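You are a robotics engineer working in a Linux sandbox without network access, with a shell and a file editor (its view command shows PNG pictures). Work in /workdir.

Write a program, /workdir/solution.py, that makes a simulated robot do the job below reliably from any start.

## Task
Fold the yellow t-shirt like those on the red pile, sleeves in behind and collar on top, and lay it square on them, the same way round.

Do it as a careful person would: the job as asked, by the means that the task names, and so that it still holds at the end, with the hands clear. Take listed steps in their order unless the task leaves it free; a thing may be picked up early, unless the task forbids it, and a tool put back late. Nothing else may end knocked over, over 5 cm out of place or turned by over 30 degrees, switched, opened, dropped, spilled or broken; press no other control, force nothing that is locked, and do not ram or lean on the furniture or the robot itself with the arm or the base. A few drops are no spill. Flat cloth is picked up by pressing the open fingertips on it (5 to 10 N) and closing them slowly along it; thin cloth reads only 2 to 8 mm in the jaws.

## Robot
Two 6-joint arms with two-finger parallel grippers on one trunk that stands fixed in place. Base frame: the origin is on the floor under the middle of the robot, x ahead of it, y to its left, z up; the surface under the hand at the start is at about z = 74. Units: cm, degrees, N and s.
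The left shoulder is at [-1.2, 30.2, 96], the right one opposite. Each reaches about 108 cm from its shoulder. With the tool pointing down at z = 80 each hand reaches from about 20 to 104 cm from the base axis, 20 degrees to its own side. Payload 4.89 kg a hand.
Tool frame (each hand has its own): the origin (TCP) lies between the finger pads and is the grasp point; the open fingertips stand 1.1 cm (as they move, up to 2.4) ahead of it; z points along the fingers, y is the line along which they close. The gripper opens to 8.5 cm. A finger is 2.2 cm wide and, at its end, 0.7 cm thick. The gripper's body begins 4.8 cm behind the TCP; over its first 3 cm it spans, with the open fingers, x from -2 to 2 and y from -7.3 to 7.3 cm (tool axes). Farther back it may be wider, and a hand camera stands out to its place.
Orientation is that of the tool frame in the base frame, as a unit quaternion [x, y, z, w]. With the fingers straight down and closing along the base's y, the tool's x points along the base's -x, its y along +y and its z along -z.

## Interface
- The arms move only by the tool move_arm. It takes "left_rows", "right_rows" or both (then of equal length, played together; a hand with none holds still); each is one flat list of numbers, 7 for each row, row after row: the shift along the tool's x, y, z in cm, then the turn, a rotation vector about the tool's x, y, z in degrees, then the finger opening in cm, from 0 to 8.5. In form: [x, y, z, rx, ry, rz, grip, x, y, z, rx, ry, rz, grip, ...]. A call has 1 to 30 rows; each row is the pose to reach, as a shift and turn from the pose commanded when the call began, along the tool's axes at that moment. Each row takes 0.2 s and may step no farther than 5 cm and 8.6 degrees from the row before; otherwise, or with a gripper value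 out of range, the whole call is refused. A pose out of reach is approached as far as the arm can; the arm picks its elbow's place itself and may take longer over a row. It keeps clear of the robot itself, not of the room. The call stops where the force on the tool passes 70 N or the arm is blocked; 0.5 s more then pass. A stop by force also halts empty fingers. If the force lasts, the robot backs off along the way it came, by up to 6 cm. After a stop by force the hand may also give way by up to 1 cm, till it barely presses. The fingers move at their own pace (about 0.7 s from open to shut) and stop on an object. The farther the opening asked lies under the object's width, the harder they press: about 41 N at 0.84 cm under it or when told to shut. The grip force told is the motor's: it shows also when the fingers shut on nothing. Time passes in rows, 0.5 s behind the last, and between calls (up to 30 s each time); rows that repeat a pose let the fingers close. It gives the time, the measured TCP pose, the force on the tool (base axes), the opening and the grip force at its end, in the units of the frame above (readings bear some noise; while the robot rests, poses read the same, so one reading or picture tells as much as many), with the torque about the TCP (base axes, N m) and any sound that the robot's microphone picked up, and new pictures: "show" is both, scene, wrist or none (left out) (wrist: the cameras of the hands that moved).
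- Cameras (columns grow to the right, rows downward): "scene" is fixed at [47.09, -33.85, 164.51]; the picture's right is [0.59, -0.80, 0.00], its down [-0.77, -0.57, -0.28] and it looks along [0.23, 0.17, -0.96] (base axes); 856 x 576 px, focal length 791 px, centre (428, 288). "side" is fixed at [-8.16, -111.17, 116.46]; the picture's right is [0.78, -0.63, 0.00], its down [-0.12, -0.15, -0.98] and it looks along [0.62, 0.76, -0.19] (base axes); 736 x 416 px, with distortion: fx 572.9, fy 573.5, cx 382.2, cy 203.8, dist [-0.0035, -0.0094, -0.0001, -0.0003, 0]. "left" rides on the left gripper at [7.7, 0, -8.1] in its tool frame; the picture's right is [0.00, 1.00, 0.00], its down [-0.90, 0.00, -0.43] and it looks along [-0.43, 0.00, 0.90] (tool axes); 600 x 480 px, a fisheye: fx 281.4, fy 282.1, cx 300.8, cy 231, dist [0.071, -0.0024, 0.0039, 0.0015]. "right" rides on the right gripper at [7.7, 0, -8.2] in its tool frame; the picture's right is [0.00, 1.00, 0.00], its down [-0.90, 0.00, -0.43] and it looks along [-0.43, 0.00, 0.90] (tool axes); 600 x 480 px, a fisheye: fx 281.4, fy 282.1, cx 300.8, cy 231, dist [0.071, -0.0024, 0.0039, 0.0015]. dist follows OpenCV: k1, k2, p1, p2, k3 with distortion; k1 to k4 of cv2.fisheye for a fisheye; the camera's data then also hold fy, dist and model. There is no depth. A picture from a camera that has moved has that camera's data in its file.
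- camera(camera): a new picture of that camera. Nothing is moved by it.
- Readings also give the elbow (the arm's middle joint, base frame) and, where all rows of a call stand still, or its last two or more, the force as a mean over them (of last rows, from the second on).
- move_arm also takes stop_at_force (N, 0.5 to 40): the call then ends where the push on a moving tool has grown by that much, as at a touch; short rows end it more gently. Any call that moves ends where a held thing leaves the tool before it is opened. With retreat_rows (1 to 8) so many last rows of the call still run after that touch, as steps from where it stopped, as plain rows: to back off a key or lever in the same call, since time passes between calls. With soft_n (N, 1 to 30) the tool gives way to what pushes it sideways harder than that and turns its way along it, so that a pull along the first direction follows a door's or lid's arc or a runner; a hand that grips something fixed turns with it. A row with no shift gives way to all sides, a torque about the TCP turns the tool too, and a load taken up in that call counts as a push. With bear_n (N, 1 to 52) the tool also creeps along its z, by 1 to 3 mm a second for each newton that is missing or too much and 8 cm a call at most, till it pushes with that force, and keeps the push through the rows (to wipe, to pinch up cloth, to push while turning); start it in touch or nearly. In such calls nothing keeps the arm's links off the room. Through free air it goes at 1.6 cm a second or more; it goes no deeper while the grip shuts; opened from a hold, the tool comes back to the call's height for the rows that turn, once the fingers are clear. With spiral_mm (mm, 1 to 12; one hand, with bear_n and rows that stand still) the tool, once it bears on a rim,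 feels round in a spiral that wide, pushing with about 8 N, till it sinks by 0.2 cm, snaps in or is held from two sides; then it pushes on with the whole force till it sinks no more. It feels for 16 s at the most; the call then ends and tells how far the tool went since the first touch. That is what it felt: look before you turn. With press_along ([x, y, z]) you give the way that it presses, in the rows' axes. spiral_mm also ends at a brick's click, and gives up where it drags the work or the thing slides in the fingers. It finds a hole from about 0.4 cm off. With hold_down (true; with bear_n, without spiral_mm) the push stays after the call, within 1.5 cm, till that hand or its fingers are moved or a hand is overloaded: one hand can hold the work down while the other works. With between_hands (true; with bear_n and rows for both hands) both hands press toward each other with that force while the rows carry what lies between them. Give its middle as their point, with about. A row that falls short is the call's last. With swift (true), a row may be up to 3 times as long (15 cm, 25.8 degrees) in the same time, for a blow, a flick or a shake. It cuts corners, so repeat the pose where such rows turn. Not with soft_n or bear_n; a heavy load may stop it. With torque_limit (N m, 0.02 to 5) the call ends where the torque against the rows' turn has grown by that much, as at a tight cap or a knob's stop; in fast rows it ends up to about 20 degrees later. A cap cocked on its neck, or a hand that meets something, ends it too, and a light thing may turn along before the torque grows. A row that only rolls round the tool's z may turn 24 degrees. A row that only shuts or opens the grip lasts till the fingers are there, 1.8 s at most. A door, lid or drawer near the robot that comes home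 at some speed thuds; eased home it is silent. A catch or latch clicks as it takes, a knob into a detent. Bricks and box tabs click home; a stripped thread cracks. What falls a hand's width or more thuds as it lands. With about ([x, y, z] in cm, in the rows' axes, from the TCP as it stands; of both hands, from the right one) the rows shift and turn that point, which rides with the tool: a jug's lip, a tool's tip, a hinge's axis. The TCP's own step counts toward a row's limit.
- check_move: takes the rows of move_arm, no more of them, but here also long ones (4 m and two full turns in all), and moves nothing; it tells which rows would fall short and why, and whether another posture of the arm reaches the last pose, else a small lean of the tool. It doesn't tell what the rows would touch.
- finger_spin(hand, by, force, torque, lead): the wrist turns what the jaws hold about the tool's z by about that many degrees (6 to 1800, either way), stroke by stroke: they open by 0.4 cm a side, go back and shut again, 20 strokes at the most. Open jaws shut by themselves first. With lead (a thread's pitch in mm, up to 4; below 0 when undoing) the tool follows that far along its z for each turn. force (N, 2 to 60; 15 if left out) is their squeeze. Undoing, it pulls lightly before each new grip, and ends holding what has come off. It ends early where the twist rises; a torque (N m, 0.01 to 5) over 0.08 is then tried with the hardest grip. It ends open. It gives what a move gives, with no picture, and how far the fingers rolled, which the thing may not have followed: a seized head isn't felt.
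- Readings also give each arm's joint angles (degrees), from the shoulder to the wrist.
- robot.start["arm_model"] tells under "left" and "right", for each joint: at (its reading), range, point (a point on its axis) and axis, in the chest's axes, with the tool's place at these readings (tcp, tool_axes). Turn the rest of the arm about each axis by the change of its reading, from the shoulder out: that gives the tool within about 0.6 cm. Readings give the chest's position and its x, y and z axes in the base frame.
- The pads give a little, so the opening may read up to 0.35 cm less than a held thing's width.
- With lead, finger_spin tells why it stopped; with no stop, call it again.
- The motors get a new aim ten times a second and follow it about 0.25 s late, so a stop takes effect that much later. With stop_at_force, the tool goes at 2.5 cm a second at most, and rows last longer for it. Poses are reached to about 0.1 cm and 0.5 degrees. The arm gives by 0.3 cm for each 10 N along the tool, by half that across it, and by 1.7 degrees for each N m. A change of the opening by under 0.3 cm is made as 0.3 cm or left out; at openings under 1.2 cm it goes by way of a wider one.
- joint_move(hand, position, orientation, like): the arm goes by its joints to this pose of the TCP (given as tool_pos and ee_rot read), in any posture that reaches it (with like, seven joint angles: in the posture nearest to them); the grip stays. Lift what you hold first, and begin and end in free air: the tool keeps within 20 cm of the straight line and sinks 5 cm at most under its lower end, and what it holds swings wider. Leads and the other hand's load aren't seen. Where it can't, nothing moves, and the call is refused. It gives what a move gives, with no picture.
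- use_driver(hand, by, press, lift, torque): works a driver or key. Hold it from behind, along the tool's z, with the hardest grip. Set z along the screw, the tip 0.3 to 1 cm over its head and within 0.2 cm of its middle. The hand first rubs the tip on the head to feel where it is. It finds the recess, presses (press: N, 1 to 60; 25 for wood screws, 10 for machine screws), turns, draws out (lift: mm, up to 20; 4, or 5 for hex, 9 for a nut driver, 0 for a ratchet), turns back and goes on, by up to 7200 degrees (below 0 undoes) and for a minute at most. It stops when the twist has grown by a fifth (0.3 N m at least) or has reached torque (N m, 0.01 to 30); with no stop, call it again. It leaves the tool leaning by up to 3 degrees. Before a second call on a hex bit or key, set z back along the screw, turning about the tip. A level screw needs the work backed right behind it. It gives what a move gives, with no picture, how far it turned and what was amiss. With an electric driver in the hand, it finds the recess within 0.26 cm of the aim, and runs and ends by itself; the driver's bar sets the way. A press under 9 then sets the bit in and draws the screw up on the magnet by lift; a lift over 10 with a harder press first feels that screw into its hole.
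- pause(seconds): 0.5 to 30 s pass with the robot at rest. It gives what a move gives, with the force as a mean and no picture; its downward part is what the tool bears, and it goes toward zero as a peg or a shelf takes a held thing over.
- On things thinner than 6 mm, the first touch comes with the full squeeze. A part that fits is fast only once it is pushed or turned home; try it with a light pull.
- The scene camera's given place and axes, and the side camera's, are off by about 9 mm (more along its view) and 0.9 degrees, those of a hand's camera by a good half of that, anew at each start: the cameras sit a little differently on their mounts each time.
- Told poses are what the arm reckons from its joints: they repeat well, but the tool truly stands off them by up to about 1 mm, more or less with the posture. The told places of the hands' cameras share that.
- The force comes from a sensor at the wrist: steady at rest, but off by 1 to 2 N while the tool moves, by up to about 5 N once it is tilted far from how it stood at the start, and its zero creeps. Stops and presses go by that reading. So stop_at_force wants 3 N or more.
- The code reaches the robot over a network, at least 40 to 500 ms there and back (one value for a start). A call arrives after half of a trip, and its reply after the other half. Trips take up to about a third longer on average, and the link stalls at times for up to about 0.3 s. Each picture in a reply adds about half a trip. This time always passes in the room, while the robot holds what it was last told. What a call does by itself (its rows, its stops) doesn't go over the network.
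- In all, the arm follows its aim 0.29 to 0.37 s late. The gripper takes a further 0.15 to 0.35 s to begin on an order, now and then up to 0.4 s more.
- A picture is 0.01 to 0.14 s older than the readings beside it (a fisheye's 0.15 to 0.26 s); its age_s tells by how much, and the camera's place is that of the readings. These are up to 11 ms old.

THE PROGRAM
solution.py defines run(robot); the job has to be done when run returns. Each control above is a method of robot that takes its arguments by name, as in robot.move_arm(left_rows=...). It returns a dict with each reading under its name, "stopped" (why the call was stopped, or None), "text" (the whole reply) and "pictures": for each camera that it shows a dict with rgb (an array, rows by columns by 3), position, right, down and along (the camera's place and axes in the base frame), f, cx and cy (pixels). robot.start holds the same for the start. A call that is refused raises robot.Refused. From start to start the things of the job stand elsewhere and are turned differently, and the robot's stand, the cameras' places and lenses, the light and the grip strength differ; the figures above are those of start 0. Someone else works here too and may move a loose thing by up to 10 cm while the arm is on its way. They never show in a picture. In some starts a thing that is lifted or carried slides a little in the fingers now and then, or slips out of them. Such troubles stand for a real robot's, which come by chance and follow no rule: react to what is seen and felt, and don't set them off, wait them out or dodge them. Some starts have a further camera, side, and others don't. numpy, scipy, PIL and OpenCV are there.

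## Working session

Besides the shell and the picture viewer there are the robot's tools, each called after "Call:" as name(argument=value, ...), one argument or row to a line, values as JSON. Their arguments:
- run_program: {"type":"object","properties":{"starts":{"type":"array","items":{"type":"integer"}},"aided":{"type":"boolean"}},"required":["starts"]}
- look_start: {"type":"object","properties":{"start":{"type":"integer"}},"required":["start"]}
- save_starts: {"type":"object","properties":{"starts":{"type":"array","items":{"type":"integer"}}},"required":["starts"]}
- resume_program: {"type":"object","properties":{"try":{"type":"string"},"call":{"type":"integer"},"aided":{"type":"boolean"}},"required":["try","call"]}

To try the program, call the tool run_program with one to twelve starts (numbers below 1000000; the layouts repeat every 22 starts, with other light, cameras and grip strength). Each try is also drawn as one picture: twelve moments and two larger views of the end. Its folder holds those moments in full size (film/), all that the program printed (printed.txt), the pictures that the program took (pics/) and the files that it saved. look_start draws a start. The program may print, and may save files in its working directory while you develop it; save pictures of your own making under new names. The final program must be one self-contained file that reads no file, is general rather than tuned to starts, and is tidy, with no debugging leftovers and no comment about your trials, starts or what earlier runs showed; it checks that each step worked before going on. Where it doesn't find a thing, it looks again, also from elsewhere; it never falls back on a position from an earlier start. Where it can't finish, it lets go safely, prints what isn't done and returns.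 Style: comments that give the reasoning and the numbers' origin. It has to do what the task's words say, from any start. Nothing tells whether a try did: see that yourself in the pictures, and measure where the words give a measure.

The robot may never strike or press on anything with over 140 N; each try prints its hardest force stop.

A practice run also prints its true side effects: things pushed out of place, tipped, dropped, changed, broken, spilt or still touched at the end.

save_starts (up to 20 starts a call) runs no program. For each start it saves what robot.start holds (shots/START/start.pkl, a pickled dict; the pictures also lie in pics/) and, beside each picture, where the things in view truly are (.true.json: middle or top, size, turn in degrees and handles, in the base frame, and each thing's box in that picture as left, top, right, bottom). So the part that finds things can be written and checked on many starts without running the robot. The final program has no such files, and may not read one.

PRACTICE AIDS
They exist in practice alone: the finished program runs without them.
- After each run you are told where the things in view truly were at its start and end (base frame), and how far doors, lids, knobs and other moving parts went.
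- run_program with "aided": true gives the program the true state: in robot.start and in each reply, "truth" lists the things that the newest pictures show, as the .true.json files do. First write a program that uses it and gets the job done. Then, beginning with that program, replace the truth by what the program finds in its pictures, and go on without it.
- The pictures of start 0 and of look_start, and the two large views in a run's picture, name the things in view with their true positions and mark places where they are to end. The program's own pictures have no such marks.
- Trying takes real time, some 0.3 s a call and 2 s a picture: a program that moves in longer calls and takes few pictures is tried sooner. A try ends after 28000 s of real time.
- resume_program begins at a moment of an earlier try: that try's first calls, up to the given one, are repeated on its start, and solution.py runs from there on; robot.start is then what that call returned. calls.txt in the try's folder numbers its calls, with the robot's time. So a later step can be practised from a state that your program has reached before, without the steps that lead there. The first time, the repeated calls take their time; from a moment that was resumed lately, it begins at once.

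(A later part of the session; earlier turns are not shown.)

View /workdir/v/a.png

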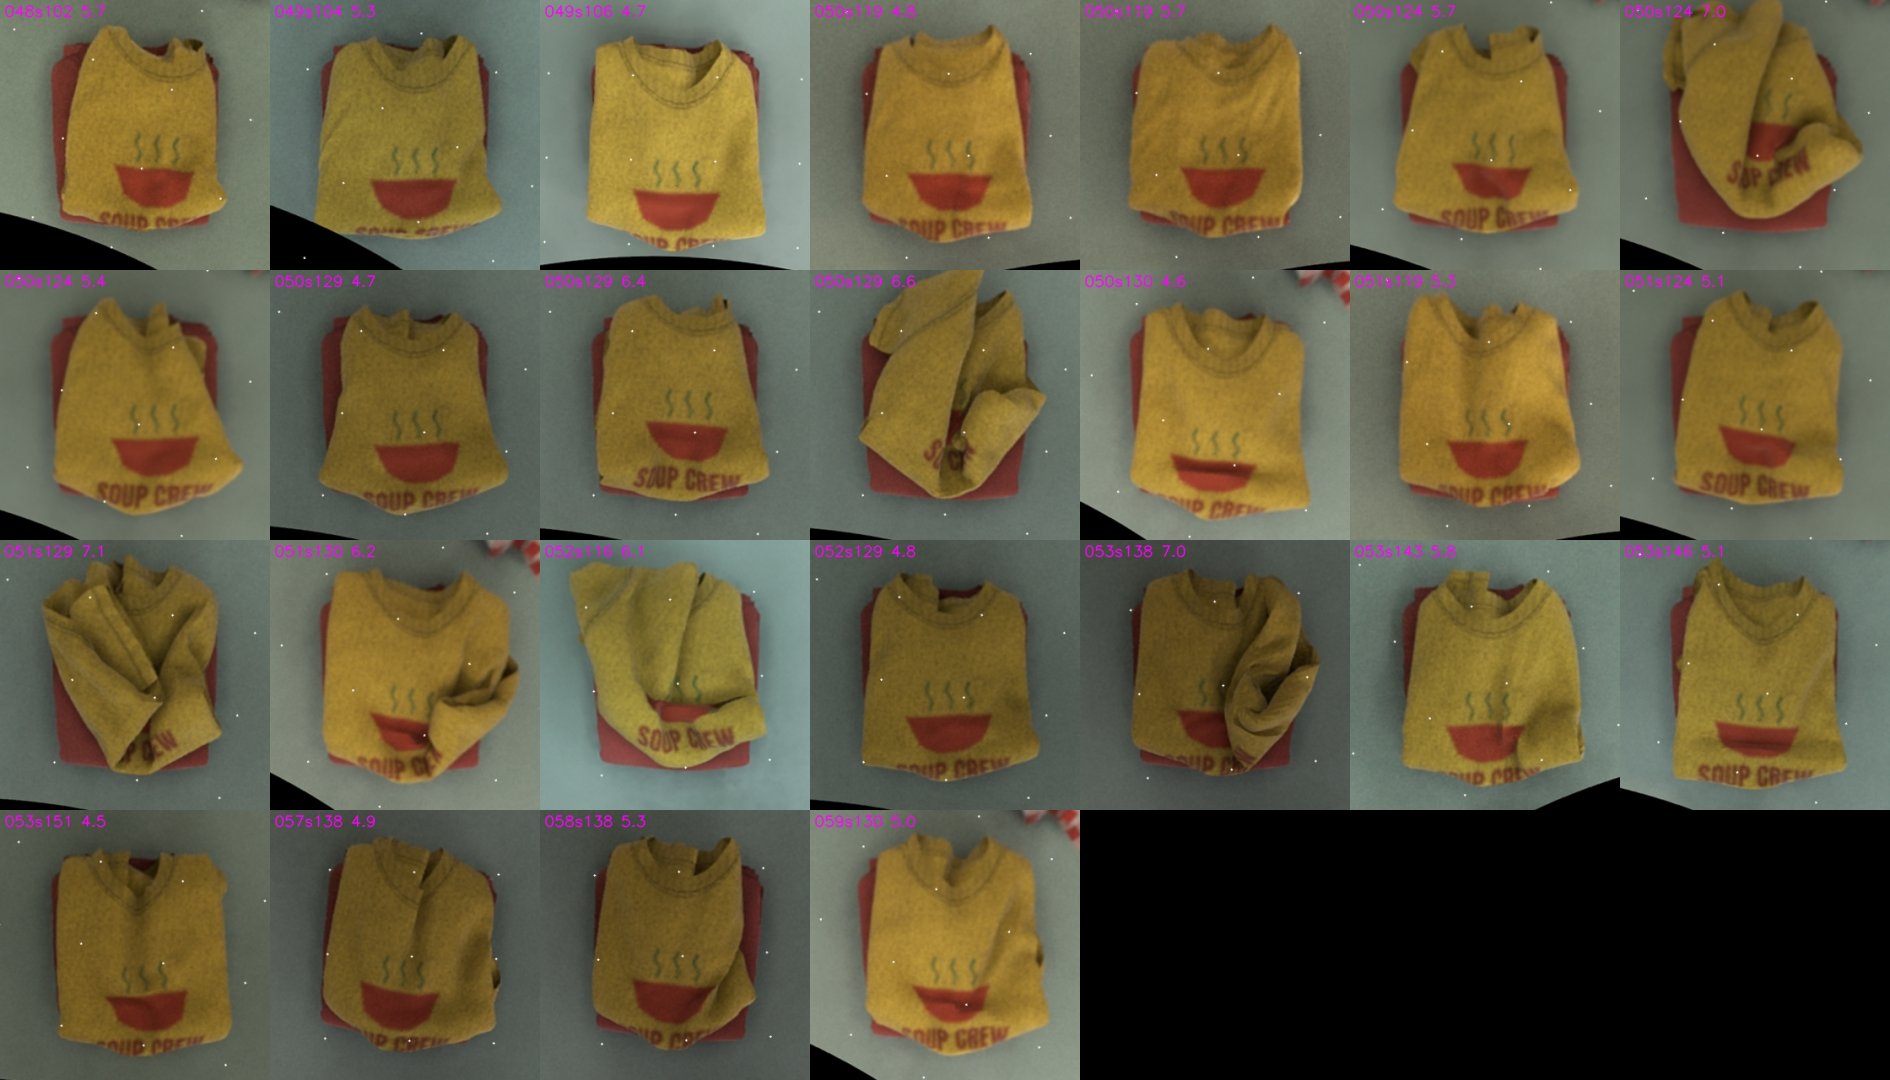

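```bash
cd /workdir && ls && wc -l src/* && cat mk.sh && cat exp_once.py exp_full.py
```

```text
__pycache__
dev.py
devhooks.py
e.py
ed1.py
exp.py
exp1.py
exp_base.py
exp_full.py
exp_once.py
exp_survey.py
fake.py
fin.py
flap.py
fv.py
hv.py
idn.py
kin.py
lay.py
lg.sh
lib.py
mk.sh
mont.py
ob.py
old
ov.py
pics
prof.py
prof2.py
prof3.py
prof4.py
pv.py
rows.npy
runs
rv.py
shots
solution.py
src
start0
t1.py
t10.py
t11.py
t12.py
t13.py
t14.py
t15.py
t16.py
t17.py
t18.py
t19.py
t2.py
t20.py
t21.py
t22.py
t3.py
t4.py
t5.py
t6.py
t7.py
t8.py
t9.py
tv.py
v
wing.py
xlib.py
z2.py
zv.py
  414 src/a_base.py
  248 src/b_shapes.py
  263 src/d_hands.py
  238 src/e_spread.py
  223 src/f_fold.py
 1386 total
cat src/*.py devhooks.py ${1:-exp.py} > solution.py; python3 -m py_compile solution.py; date
Hands.DEADLINE=262
```

```bash
cd /workdir && cat src/a_base.py src/b_shapes.py
```

```text
import math

import cv2
import numpy as np
from scipy import ndimage
from scipy.spatial import cKDTree
from scipy.spatial.transform import Rotation

UP = np.array([0.0, 0.0, 1.0])
OPEN = 8.5          # the gripper's widest opening
TIP = 2.4           # shut fingertips stand this far ahead of the TCP
FINGER = 1.1        # half a finger's width
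ROW_S = 0.2         # a row's duration


class Trouble(Exception):
    """A step did not work, but may be tried again."""


class Spoilt(Trouble):
    """The shirt isn't as the next step needs it, and has to be spread out anew."""


class Lost(Trouble):
    """There is no way to go on."""


def unit(x):
    x = np.asarray(x, float)
    return x / max(np.linalg.norm(x), 1e-9)


def norm(x):
    return float(np.linalg.norm(x))


def heading(degrees):
    a = math.radians(degrees)
    return np.array([math.cos(a), math.sin(a)])


def angle_of(d):
    return math.degrees(math.atan2(d[1], d[0]))


def left_of(d):
    return np.array([-d[1], d[0]])


def at(xy, z):
    return np.array([xy[0], xy[1], z], float)


def sides_of(axis):
    """The matrix that takes a point to (right of the axis, along it)."""
    return np.column_stack([-left_of(axis), axis])


def leaning(tilt, toward):
    """The fingers' direction when they lean from straight down toward a heading."""
    t = math.radians(tilt)
    return at(unit(toward[:2]) * math.sin(t), -math.cos(t))


def through(*steps):
    """Steps, each a pose for every hand, regrouped as a path for every hand."""
    return {hand: [step[hand] for step in steps] for hand in steps[0]}


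# ---------------------------------------------------------------- arms

class Arm:
    """One arm's geometry, in the working frame.

    A pose is 7 numbers: the TCP, the fingers' direction, and the roll of the
    last joint. Interpolating these never winds that joint past its stop.
    """

    ROLL_LIMIT = 168.0   # the joint stops at 175

    def __init__(self, name, model, chest, chest_axes):
        self.name = name
        point = np.array(model["point"]) @ chest_axes + chest
        axis = np.array(model["axis"]) @ chest_axes
        tcp = np.array(model["tcp"]) @ chest_axes + chest
        side = unit(axis[1])

        def in_plane(d):
            return norm(d - side * (d @ side))

        self.foot = self.base = point[0]
        self.upper = in_plane(point[3] - point[1])
        self.fore = in_plane(point[4] - point[3])
        self.hand = abs((point[5] - tcp) @ unit(axis[6]))
        wrist = tcp + unit(point[6] - tcp) * self.hand
        self.link = in_plane(wrist - point[4])
        self.offset = float((wrist - point[0]) @ side)

    def chain(self, p, fingers):
        """The last link's direction, the forearm's end, and its distance from the shoulder."""
        wrist = p - fingers * self.hand
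        d = wrist - self.base
        r = max(norm(d[:2]), abs(self.offset) + 1)
        ahead = heading(angle_of(d) - math.degrees(math.asin(self.offset / r)))
        side = at(left_of(ahead), 0)
        link = unit(np.cross(fingers, side))
        end = wrist - link * self.link - side * self.offset
        return link, end, norm(end - self.base)

    def spare(self, p, fingers):
        """How much farther the arm could stretch."""
        return self.upper + self.fore - self.chain(p, fingers)[2]

    def axes(self, pose):
        z = unit(pose[3:6])
        link = self.chain(pose[:3], z)[0]
        r = math.radians(pose[6])
        x = -(link * math.cos(r) + np.cross(link, z) * math.sin(r))
        return np.column_stack([x, np.cross(z, x), z])

    def roll(self, p, fingers, front):
        """The roll that turns the hand's front (the side away from its camera) toward `front`."""
        link = self.chain(p, fingers)[0]
        return math.degrees(math.atan2(front @ np.cross(link, fingers), front @ link))

    def pose(self, p, fingers=-UP, front=None, near=None):
        """With `near`, the fingers may swap places: the roll nearest to it is taken."""
        p, fingers = np.asarray(p, float), unit(fingers)
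        roll = 0.0 if front is None else self.roll(p, fingers, np.resize(np.r_[front, 0.0], 3))
        if near is not None:
            roll += 180 * round((near - roll) / 180)
            if abs(roll) > self.ROLL_LIMIT:
                roll -= math.copysign(180, roll)
        return np.r_[p, fingers, np.clip(roll, -self.ROLL_LIMIT, self.ROLL_LIMIT)]

    def within_reach(self, pose):
        """The pose, leaned about its fingertips as far as the arm needs to reach it."""
        tips, fingers = pose[:3] + TIP * unit(pose[3:6]), unit(pose[3:6])
        away = at(unit((tips - self.base)[:2]), 0)
        for _ in range(40):
            if self.spare(tips - TIP * fingers, fingers) > 1.0:
                break
            fingers = unit(fingers + 0.015 * away)
        return np.r_[tips - TIP * fingers, fingers, pose[6]]


class Rig:
    """The robot, seen from a working frame that is later laid on the table's corner."""

    def __init__(self, robot):
        self.robot = robot
        self.now = robot.start
        chest, axes = np.array(self.now["chest position"]), np.array(self.now["chest axes"])
        self.arms = {h: Arm(h, robot.start["arm_model"][h], chest, axes) for h in ("left", "right")}
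        self.left, self.right = self.arms["left"], self.arms["right"]
        self.grip = {h: OPEN if self.width(h) > 1.5 else 0.0 for h in self.arms}
        self.camera_shift = {h: np.zeros(3) for h in self.arms}   # in the tool's axes
        self.set_frame(np.zeros(3), np.eye(3))

    def set_frame(self, origin, axes):
        self.origin, self.frame = origin, axes
        for arm in self.arms.values():
            arm.base = (arm.foot - origin) @ axes

    def time(self):
        return self.now["time_s"]

    def width(self, hand):
        return self.now[hand + "_grip_width"]

    def tcp(self, hand):
        return (np.array(self.now[hand + "_tool_pos"]) - self.origin) @ self.frame

    def axes(self, hand):
        return self.frame.T @ Rotation.from_quat(self.now[hand + "_ee_rot"]).as_matrix()

    def pose(self, hand):
        p, axes = self.tcp(hand), self.axes(hand)
        return np.r_[p, axes[:, 2], self.arms[hand].roll(p, axes[:, 2], -axes[:, 0])]

    def picture(self, hand):
        reply = self.now
        if hand not in (reply.get("pictures") or {}):
            reply = self.robot.camera(camera=hand)
        picture = Picture(reply["pictures"][hand], self.origin, self.frame)
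        picture.place += self.axes(hand) @ self.camera_shift[hand]
        return picture

    def plan(self):
        return Plan(self)


class Plan:
    """A sequence of moves, sent in as few calls as possible."""

    def __init__(self, rig):
        self.rig = rig
        self.state = {h: np.r_[rig.pose(h), rig.grip[h]] for h in rig.arms}
        self.legs = []
        self.used = set()

    def pose(self, hand):
        return self.state[hand][:7].copy()

    def go(self, left=None, right=None, speed=22.0, ease=1, grip=None):
        """Pass through the poses, both hands in step.

        `ease` averages the path over so many rows. That rounds its corners, and
        over 6 rows (a hanging shirt's period of 1.3 s) it leaves no swing.
        """
        ways = {h: np.atleast_2d(w) for h, w in (("left", left), ("right", right)) if w is not None}
        self.used |= set(ways)
        rows = {h: [s[:7]] for h, s in self.state.items()}
        for i in range(max(len(w) for w in ways.values())):
            goals = {h: ways[h][min(i, len(ways[h]) - 1)] if h in ways else rows[h][-1] for h in rows}
            count = max(self._count(h, rows[h][-1], goals[h], speed) for h in ways)
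            for h in rows:
                rows[h] += list(np.linspace(rows[h][-1], goals[h], count + 1)[1:])
        leg = {}
        for h in rows:
            path = np.array([rows[h][0]] * (ease - 1) + rows[h][1:] + [rows[h][-1]] * (ease - 1))
            path = [path[i:i + ease].mean(0) for i in range(len(path) - ease + 1)]
            if h in ways:
                path = [self.rig.arms[h].within_reach(pose) for pose in path]
            opening = grip if grip is not None and h in ways else self.state[h][7]
            leg[h] = np.c_[path, np.full(len(path), opening)]
        return self._add(leg)

    def _count(self, hand, a, b, speed):
        """Rows needed to keep under the speed and under a row's limit of 5 cm and 8.6 degrees."""
        arm = self.rig.arms[hand]
        turns = Rotation.from_matrix([arm.axes(x) for x in np.linspace(a, b, 9)])
        turn = 8 * np.degrees((turns[:-1].inv() * turns[1:]).magnitude()).max()
        return max(1, math.ceil(norm(b[:3] - a[:3]) / min(speed * ROW_S, 4.7)), math.ceil(turn / 7.8))

    def grip(self, **openings):
        """A row that only works the fingers lasts until they are there."""
        self.used |= set(openings)
        return self._add({h: np.r_[s[:7], openings.get(h, s[7])][None] for h, s in self.state.items()})

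    def wait(self, rows):
        return self._add({h: np.tile(s, (rows, 1)) for h, s in self.state.items()})

    def _add(self, leg):
        self.legs.append(leg)
        self.state = {h: leg[h][-1] for h in leg}
        return self

    def run(self, look=False, **options):
        """Returns why the robot stopped early, or None."""
        calls = []
        for leg in self.legs:
            for i in range(0, len(leg["left"]), 30):
                part = {h: leg[h][i:i + 30] for h in leg}
                if calls and len(calls[-1]["left"]) + len(part["left"]) <= 30:
                    calls[-1] = {h: np.vstack([calls[-1][h], part[h]]) for h in part}
                else:
                    calls.append(part)
        rig = self.rig
        for call in calls:
            arguments = dict(options, **{h + "_rows": self._rows(h, call[h]) for h in self.used})
            if look and call is calls[-1]:
                arguments["show"] = "wrist"
            rig.now = rig.robot.move_arm(**arguments)
            for h in self.used:
                rig.grip[h] = float(call[h][0 if rig.now["stopped"] else -1, 7])
            if rig.now["stopped"]:
                return rig.now["stopped"]
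        return None

    def _rows(self, hand, path):
        """Rows from the measured pose; a step over the limit is cut short and made up by the next."""
        p, axes = self.rig.tcp(hand), self.rig.axes(hand)
        shift, turn, rows = np.zeros(3), Rotation.identity(), []
        for pose in path:
            step = (pose[:3] - p) @ axes - shift
            shift = shift + step * min(1.0, 4.95 / max(norm(step), 1e-9))
            goal = Rotation.from_matrix(axes.T @ self.rig.arms[hand].axes(pose))
            step = (turn.inv() * goal).as_rotvec(degrees=True)
            turn = turn * Rotation.from_rotvec(step * min(1.0, 8.3 / max(norm(step), 1e-9)), degrees=True)
            rows += [*shift, *turn.as_rotvec(degrees=True), pose[7]]
        return [round(float(x), 3) for x in rows]


# ---------------------------------------------------------------- pictures

class Picture:
    """A hand camera's picture, with the camera's place in the working frame."""

    def __init__(self, data, origin, frame):
        self.rgb = np.ascontiguousarray(data["rgb"], np.uint8)
        self.place = (np.array(data["position"]) - origin) @ frame
        self.axes = frame.T @ np.column_stack([data["right"], data["down"], data["along"]])
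        self.focal = np.array([data["f"], data.get("fy", data["f"])])
        self.centre = np.array([data["cx"], data["cy"]])
        self.theta = np.linspace(0, 1.5, 301)
        self.radius = self.theta * np.polyval([*np.array(data["dist"])[::-1], 1], self.theta ** 2)

    def pixels(self, points):
        d = (points - self.place) @ self.axes
        r = np.hypot(d[..., 0], d[..., 1]) + 1e-9
        scale = np.interp(np.arctan2(r, d[..., 2]), self.theta, self.radius) / r
        return d[..., :2] * scale[..., None] * self.focal + self.centre

    def rays(self, pixels):
        d = (np.asarray(pixels, float) - self.centre) / self.focal
        r = np.hypot(d[..., 0], d[..., 1]) + 1e-9
        theta = np.interp(r, self.radius, self.theta)
        return np.concatenate([d * (np.sin(theta) / r)[..., None], np.cos(theta)[..., None]], -1) @ self.axes.T

    def clear(self):
        """Pixels inside the lens's circle that the open fingers don't cover."""
        rows, cols = np.indices(self.rgb.shape[:2])
        x, y = (cols - self.centre[0]) / self.focal[0], (rows - self.centre[1]) / self.focal[1]
        # The open fingertips show 0.2 to 0.3 rad under the centre and 0.37 rad to each side.
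        return (np.hypot(x, y) < 1.15) & ((y < 0.16) | ((abs(x) < 0.3) & (y < 0.55)))


def disc(radius):
    size = 2 * int(round(radius)) + 1
    return cv2.getStructuringElement(cv2.MORPH_ELLIPSE, (size, size))


def opened(mask, radius):
    return cv2.morphologyEx(mask.astype(np.uint8), cv2.MORPH_OPEN, disc(radius)) > 0


def closed(mask, radius):
    return cv2.morphologyEx(mask.astype(np.uint8), cv2.MORPH_CLOSE, disc(radius)) > 0


def largest(mask):
    labels, count = ndimage.label(mask)
    if count == 0:
        return mask
    return labels == 1 + np.argmax(np.bincount(labels.ravel())[1:])


class TopView:
    """A picture redrawn as seen from straight above, true to scale at one height.

    Colours are told by log(red/green) and log(blue/green), less the table's,
    which takes out shade and the camera's cast. The shirt then reads
    (0.3, -0.8), the pile (0.8, 0), wood (0.3, -0.2) and the wall (0.1, 0.05).
    """

    STEP = 0.25   # between an outline's points

    def __init__(self, picture, low, high, z=0.0, scale=5.0):
        self.low, self.scale = np.array(low, float), scale
        cols, rows = np.ceil((np.array(high) - self.low) * scale).astype(int)
        self.grid = self.points(np.stack(np.meshgrid(np.arange(cols), np.arange(rows)), -1))
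        source = picture.pixels(np.dstack([self.grid, np.full((rows, cols), z)])).astype(np.float32)
        self.rgb = cv2.remap(picture.rgb, source, None, cv2.INTER_CUBIC)
        self.seen = cv2.remap(picture.clear().astype(np.uint8), source, None, cv2.INTER_NEAREST) > 0
        r, g, b = cv2.split(np.log(cv2.GaussianBlur(self.rgb.astype(np.float32), (0, 0), 0.8) + 2))
        self.redness, self.blueness = r - g, b - g
        coloured = opened(self.seen & ((self.redness > 0.5) | (self.blueness < -0.65)), scale / 2)
        table = self.seen & (self.redness < 0.1) & (self.blueness > -0.35)
        table &= self.depth(~coloured) < 10
        if table.any():
            self.redness -= np.median(self.redness[table])
            self.blueness -= np.median(self.blueness[table])

    def points(self, cells):
        return self.low + np.asarray(cells, float) / self.scale

    def cells(self, points):
        return (np.asarray(points, float) - self.low) * self.scale

    def sample(self, image, points):
        cells = self.cells(points)
        return ndimage.map_coordinates(np.asarray(image, np.float32), [cells[..., 1], cells[..., 0]], order=1)
< truncated lines 374-401 >
...).sum(2) + 4)

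    def bare(self):
        """The table's own colour; the hands are as grey, but far darker."""
        grey = self.seen & (abs(self.redness) < 0.12) & (abs(self.blueness) < 0.2)
        return grey & (self.rgb[..., 1] > 0.55 * np.median(self.rgb[grey, 1])) if grey.any() else grey

    def shirt(self):
        """The shirt, with its print."""
        return ndimage.binary_fill_holes(largest(opened(self.yellow(), 1)))

    def pile(self):
        """The largest patch of plain red; a checked pattern doesn't outlast the opening."""
        return largest(opened(self.red(), 1.5 * self.scale))


# ---------------------------------------------------------------- shapes

def find_table(picture, height):
    """The table's corner next to the shirt, and the direction along its near edge (base frame).

    The top is greener than the floor and the wall; both edges are found as
    the straight lines over which that steps up most.
    """
    view = TopView(picture, picture.place[:2] - 90, picture.place[:2] + 90, height, 2.0)
    shirt, pile = view.shirt(), view.pile()
    if view.area(shirt) < 60 or view.area(pile) < 100:
        return None
    middle = view.grid[shirt].mean(0)
    plain = view.seen & ~ndimage.binary_dilation(shirt | pile, iterations=3)
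    green = np.clip(-0.75 * view.redness - 0.25 * view.blueness, -0.12, 0.02)
    offsets = np.arange(-55, 0, 0.5)

    def edge(inward, span):
        points = middle + offsets[:, None, None] * inward + span[None, :, None] * left_of(inward)
        values, valid = view.sample(green, points), view.sample(plain, points) > 0.99
        steps = np.where(valid[6:] & valid[:-6], values[6:] - values[:-6], 0).mean(1)
        steps = ndimage.gaussian_filter1d(steps, 2)
        return steps.max(), offsets[3 + steps.argmax()]

    ahead = angle_of(middle)
    _, angle = max((edge(heading(a), np.arange(-70, 15))[0], a) for a in ahead + np.arange(-60, 30, 1.0))
    inward = heading(angle)
    along = -left_of(inward)
    near_step, near = edge(inward, np.arange(-40, 15))
    end_step, end = edge(along, np.arange(near + 3, near + 45))
    if min(near_step, end_step) < 0.012:
        return None
    return middle + near * inward + end * along, along


def near_edge(view, x):
    """The table's near edge beside x, where the working frame only has it to about 1 cm."""
    green = np.clip(-0.75 * view.redness - 0.25 * view.blueness, -0.12, 0.02)
    plain = view.seen & ~ndimage.binary_dilation(view.shirt(), iterations=int(view.scale))
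    ys = np.arange(-3, 3, 0.1)
    points = np.dstack(np.meshgrid(x + np.arange(-20, 20.0), ys))
    values, valid = view.sample(green, points), view.sample(plain, points) > 0.99
    steps = np.where(valid[10:] & valid[:-10], values[10:] - values[:-10], 0).mean(1)
    return ys[5 + ndimage.gaussian_filter1d(steps, 3).argmax()]


def spaced(polygon, step):
    """Evenly spaced points round a closed polygon."""
    ring = np.vstack([polygon, polygon[:1]])
    run = np.r_[0, np.cumsum(np.linalg.norm(np.diff(ring, axis=0), axis=1))]
    return np.column_stack([np.interp(np.arange(0, run[-1], step), run, ring[:, k]) for k in (0, 1)])


class Tip:
    """A corner of an outline: its place, the way it points, and how far it turns (degrees)."""

    def __init__(self, place, out, turn):
        self.place, self.out, self.turn = place, out, turn
        self.depth = 0.0   # how far under the hands it hung, where that is known


def find_tips(ring, least=35):
    """Corners, judged over 3 cm of the outline to each side."""
    count = int(3.0 / TopView.STEP)
    before, after = ring - np.roll(ring, count, 0), np.roll(ring, -count, 0) - ring
    turn = np.degrees(np.arctan2(before[:, 0] * after[:, 1] - before[:, 1] * after[:, 0], (before * after).sum(1)))
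    peaks = (turn == ndimage.maximum_filter1d(turn, 2 * count + 1, mode="wrap")) & (turn > least)
    return [Tip(ring[i], unit(unit(before[i]) - unit(after[i])), turn[i]) for i in np.flatnonzero(peaks)]


def triangulate(first, second, point):
    """Where a tip truly is that the first picture shows over a point of the table: where both agree."""
    patch = np.dstack([*np.meshgrid(*[np.linspace(-0.7, 0.7, 15)] * 2), np.zeros((15, 15))])
    logs = [np.log(cv2.GaussianBlur(p.rgb.astype(np.float32), (0, 0), 1.0) + 2) for p in (first, second)]
    bluenesses = [image[..., 2] - image[..., 1] for image in logs]

    def mismatch(place):
        a, b = (cv2.remap(image, p.pixels(place + patch).astype(np.float32), None, cv2.INTER_LINEAR)
                for image, p in zip(bluenesses, (first, second)))
        return (a - b).var()

    ray = (first.place - at(point, 0)) / first.place[2]
    return min((at(point, 0) + z * ray for z in np.arange(-1.0, 9.0, 0.1)), key=mismatch)


class Layout:
    """The shirt's pattern fitted to its outline, lying open with the collar away from the robot.

    Its own coordinates are x to the right of the middle line and y up from the
    hem. Only the named sides (-1 left, 1 right) are fitted; the other is folded in.
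    """

    # Half of the outline, from the middle of the hem round to the neck, measured on the flat shirt.
    HALF = np.array([(0, 0), (16, 0), (17.3, 28.5), (19.8, 28.5), (25.6, 35.7), (14.8, 43.5), (6.4, 46), (5.3, 47.2), (0, 45.8)])
    HEM, ARMPIT, CUFF, COLLAR = HALF[[1, 2, 4, 7]]
    INSIDE = np.array([-1.2, 1.7])   # from the hem corner to where both fingers have cloth under them

    def __init__(self, view, sides=(-1, 1)):
        mask = view.shirt()
        ring = view.outline(mask)
        pattern = spaced(np.vstack([self.HALF, self.HALF[-2:0:-1] * (-1, 1)]), 0.5)
        pattern = pattern[np.any([side * pattern[:, 0] > -self.COLLAR[0] for side in sides], axis=0)]
        body = abs(pattern[:, 0]) <= self.ARMPIT[0]
        # Sleeves lie as they fall, while the collar has to end in the middle.
        trust = np.where(body, np.where(pattern[:, 1] > self.HALF[-1, 1] - 0.5, 5.0, 1.0), 0.1)
        tree = cKDTree(ring)
        self.axis, self.origin = heading(90), ring.mean(0) - pattern.mean(0)
        for reach in np.geomspace(8, 1, 60):
            gaps, nearest = tree.query(self.place(pattern))
            weights = trust / (1 + (gaps / reach) ** 2)   # a rumpled stretch shouldn't pull the fit
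            a, b = (np.average(p, 0, weights) for p in (pattern, ring[nearest]))
            m = (pattern - a).T @ ((ring[nearest] - b) * weights[:, None])
            self.axis = left_of(unit([m[0, 0] + m[1, 1], m[0, 1] - m[1, 0]]))
            self.origin = b - sides_of(self.axis) @ a
        self.ring = (ring - self.origin) @ sides_of(self.axis)
        self.area = view.area(mask)
        top = pattern[:, 1] > self.HALF[5, 1]
        self.top_misfit = np.percentile(gaps[top], 92)
        self.misfits = {side: np.percentile(gaps[body & ~top & (side * pattern[:, 0] > 0)], 92) for side in sides}
        self.sleeves = {side: self.edge(side, self.CUFF[1], 8) for side in sides}
        # A sleeve that is 2.5 cm short has its cuff turned under, which is as bad as a rumple of 2 cm.
        self.flaws = {side: max(self.misfits[side], 0.8 * (self.CUFF[0] - self.sleeves[side])) for side in sides}
        # The print, which is on the front, covers about 40 cm2.
        self.face_up = view.area(mask & ~view.yellow()) > 10

    def place(self, points):
        return self.origin + np.asarray(points) @ sides_of(self.axis).T

    def edge(self, side, y, span=1.5):
        """How far the outline reaches to one side, about the height y."""
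        return (side * self.ring[abs(self.ring[:, 1] - y) < span, 0]).max(initial=0.0)

    def holds(self, side):
        """Where to pinch a side: just inside its hem corner and its cuff's outer corner."""
        low, high = (self.ring[(self.ring[:, 1] > self.ARMPIT[1] / 2) == upper] for upper in (False, True))
        hem = low[np.argmax(low @ (side, -1))] + self.INSIDE * (side, 1)
        cuff = high[np.argmax(high @ (side, 0.15))] + (-1.4 * side, -0.2)
        return {"left": hem, "right": cuff}


class Box:
    """A rectangle fitted to an outline's four sides; `axis` points along its length, to the collar."""

    def __init__(self, ring, axis):
        for _ in range(3):
            local = ring @ sides_of(axis)
            low, high = np.percentile(local, [3, 97], axis=0)
            local -= (low + high) / 2
            # Corners are rounded, so each side is judged by its middle 70 %.
            inner = abs(local) < 0.35 * (high - low)
            flanks = [np.polyfit(*local[(side * local[:, 0] > 0) & inner[:, 1]].T[::-1], 1) for side in (-1, 1)]
            # The fold's edge is nearly straight; the collar's end is taken at the collar's points.
            ends = np.median(local[(local[:, 1] < 0) & inner[:, 0], 1]), np.percentile(local[inner[:, 0], 1], 95)
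            self.centre = sides_of(axis) @ ((low + high) / 2 + ((flanks[0][1] + flanks[1][1]) / 2, sum(ends) / 2))
            self.width, self.length = flanks[1][1] - flanks[0][1], ends[1] - ends[0]
            axis = unit(sides_of(axis) @ ((flanks[0][0] + flanks[1][0]) / 2, 1))
        self.axis, self.ring = axis, ring

    def point(self, across, along):
        """A place in the box, given in halves of its width and length."""
        return self.centre + sides_of(self.axis) @ (across * self.width / 2, along * self.length / 2)

    def corners(self):
        return np.array([self.point(*c) for c in ((-1, -1), (1, -1), (1, 1), (-1, 1))])

    def width_at(self, down):
        """The outline's width so far from the collar's end."""
        local = (self.ring - self.point(0, 1)) @ sides_of(self.axis)
        return np.ptp(local[abs(local[:, 1] + down) < 1, 0])

    def beyond(self, points):
        """How far points lie outside the box (below 0: inside)."""
        return (abs((points - self.centre) @ sides_of(self.axis)) - (self.width / 2, self.length / 2)).max(-1)

    def follow(self, view):
        """Shift and turn the box to where it holds most red and least bare table; hidden parts don't count."""
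        evidence = view.red().astype(np.float32) - view.bare()
        cells = np.arange(-17 * view.scale, 17 * view.scale + 1) / view.scale
        around, axis = self.centre + np.dstack(np.meshgrid(cells, cells)), self.axis
        fits = []
        for turn in sorted(range(-30, 31, 3), key=abs):
            self.axis = heading(angle_of(axis) + turn)
            score = cv2.filter2D(evidence, -1, (self.beyond(around) < 0).astype(np.float32), borderType=cv2.BORDER_CONSTANT)
            if turn == 0:
                # A move must win by a strip 1.2 cm wide, which is more than this oblique view errs by.
                fits.append((view.sample(score, self.centre[None])[0] + 1.2 * self.length * view.scale ** 2, self.centre, axis))
            fits.append((score.max(), view.peak(score), self.axis))
        log("follow", np.array([fits[0][0], max(f[0] for f in fits[1:])]) / view.scale ** 2, max(fits[1:], key=lambda fit: fit[0])[1] - self.centre)  # DEV
        _, self.centre, self.axis = max(fits, key=lambda fit: fit[0])


def collar_end(view, mask):
    """The direction from a folded shirt's middle to its collar, whose seams show as fine dark lines."""
    centre, _, turn = cv2.minAreaRect(view.outline(mask).astype(np.float32))
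    light = np.log(cv2.GaussianBlur(view.rgb[..., 0].astype(np.float32), (0, 0), 0.12 * view.scale) + 2)
    seams = cv2.morphologyEx(light, cv2.MORPH_BLACKHAT, disc(0.7 * view.scale))
    inner = view.depth(mask) > 1.6

    def score(way):
        patch = inner & (np.linalg.norm(view.grid - centre - 9 * way, axis=2) < 6)
        return np.mean(seams[patch] ** 2) if patch.any() else 0.0

    return max((heading(turn + a) for a in (0, 90, 180, 270)), key=score)


def collar_offset(view, mask, box):
    """How far the collar lies beside a folded shirt's middle: its seam is an arc of 5 to 7 cm radius."""
    seams = cv2.morphologyEx(cv2.GaussianBlur(view.light(), (0, 0), 0.1 * view.scale), cv2.MORPH_BLACKHAT, disc(0.5 * view.scale))
    # Capped and rooted, a seam that is seen all along outscores one deep crease.
    seams = np.sqrt(ndimage.gaussian_filter(np.minimum(seams, 0.25) * (view.depth(mask) > 0.5), 0.2 * view.scale))
    angles = np.radians(np.arange(-60, 61, 5))
    arc = np.c_[np.sin(angles), 1 - np.cos(angles)]
    xs, ys, radii = np.meshgrid(np.arange(-6, 6.1, 0.25), np.arange(-7.5, -3.9, 0.25), (5, 6, 7))
    arcs = np.stack([xs, ys], -1)[..., None, :] + radii[..., None, None] * arc
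    return xs.ravel()[view.sample(seams, box.point(0, 1) + arcs @ sides_of(box.axis).T).mean(-1).argmax()]


def faults(view, pile, allowance):
    """What keeps the shirt on the pile from being neat, given the allowance in size and place."""
    # Closing by 1 cm takes in the print's letters, which reach the fold's edge.
    mask = ndimage.binary_fill_holes(closed(view.shirt(), view.scale))
    shirt = Box(view.outline(mask), pile.axis)
    edges = np.array([pile.beyond(shirt.point(*side)) for side in ((-1, 0), (1, 0), (0, -1), (0, 1))])
    whole = view.outline(largest(mask | opened(view.red(), 0.3 * view.scale)))
    tint = view.redness - np.median(view.redness[mask])
    # Away from the print, the rim and the collar, brightness changes by 30 % a cm only at a crease.
    plain = (view.depth(view.yellow() & (abs(tint) < 0.12)) > 0.7) & (view.depth(mask) > 1.5)
    plain &= np.linalg.norm(view.grid - shirt.point(0, 1), axis=2) > 7.5
    creases = plain & (ndimage.gaussian_gradient_magnitude(view.light(), 0.25 * view.scale) * view.scale > 0.3)
    measures = {
        "its size": (max(abs(shirt.width - pile.width), abs(shirt.length - pile.length)), allowance),
        "its edges": (abs(edges).max(), allowance),
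        # Corners reach farther than sides; the red is looked at too, in case the pile has moved.
        "its place": (max(pile.beyond(shirt.ring).max(), shirt.beyond(whole).max()), allowance + 0.5),
        "a part that sticks out": (shirt.beyond(shirt.ring).max(), 0.6 * allowance + 0.15),
        # The shoulders' slope alone takes 2.5 cm off the far corners.
        "its corners": (cKDTree(shirt.ring).query(shirt.corners())[0].max(), allowance + 1.3),
        "creases": (view.area(creases), 5 * allowance),
        # Of the print's 40 cm2, up to 15 go round the fold.
        "a hidden front": (40 - view.area(mask & (tint > 0.3)), 19),
        "its collar": (abs(collar_offset(view, mask, shirt)), allowance + 0.6),
    }
    show(view, [], [pile.corners(), shirt.corners()])  # DEV
    log("final", edges, shirt.width - pile.width, shirt.length - pile.length, angle_of(shirt.axis) - angle_of(pile.axis), collar_offset(view, mask, shirt))  # DEV
    print("final", edges, round(shirt.width - pile.width, 1), round(shirt.length - pile.length, 1), {k: round(float(v[0]), 1) for k, v in measures.items()})  # DEV
    return [name for name, (value, limit) in measures.items() if value > limit]
```

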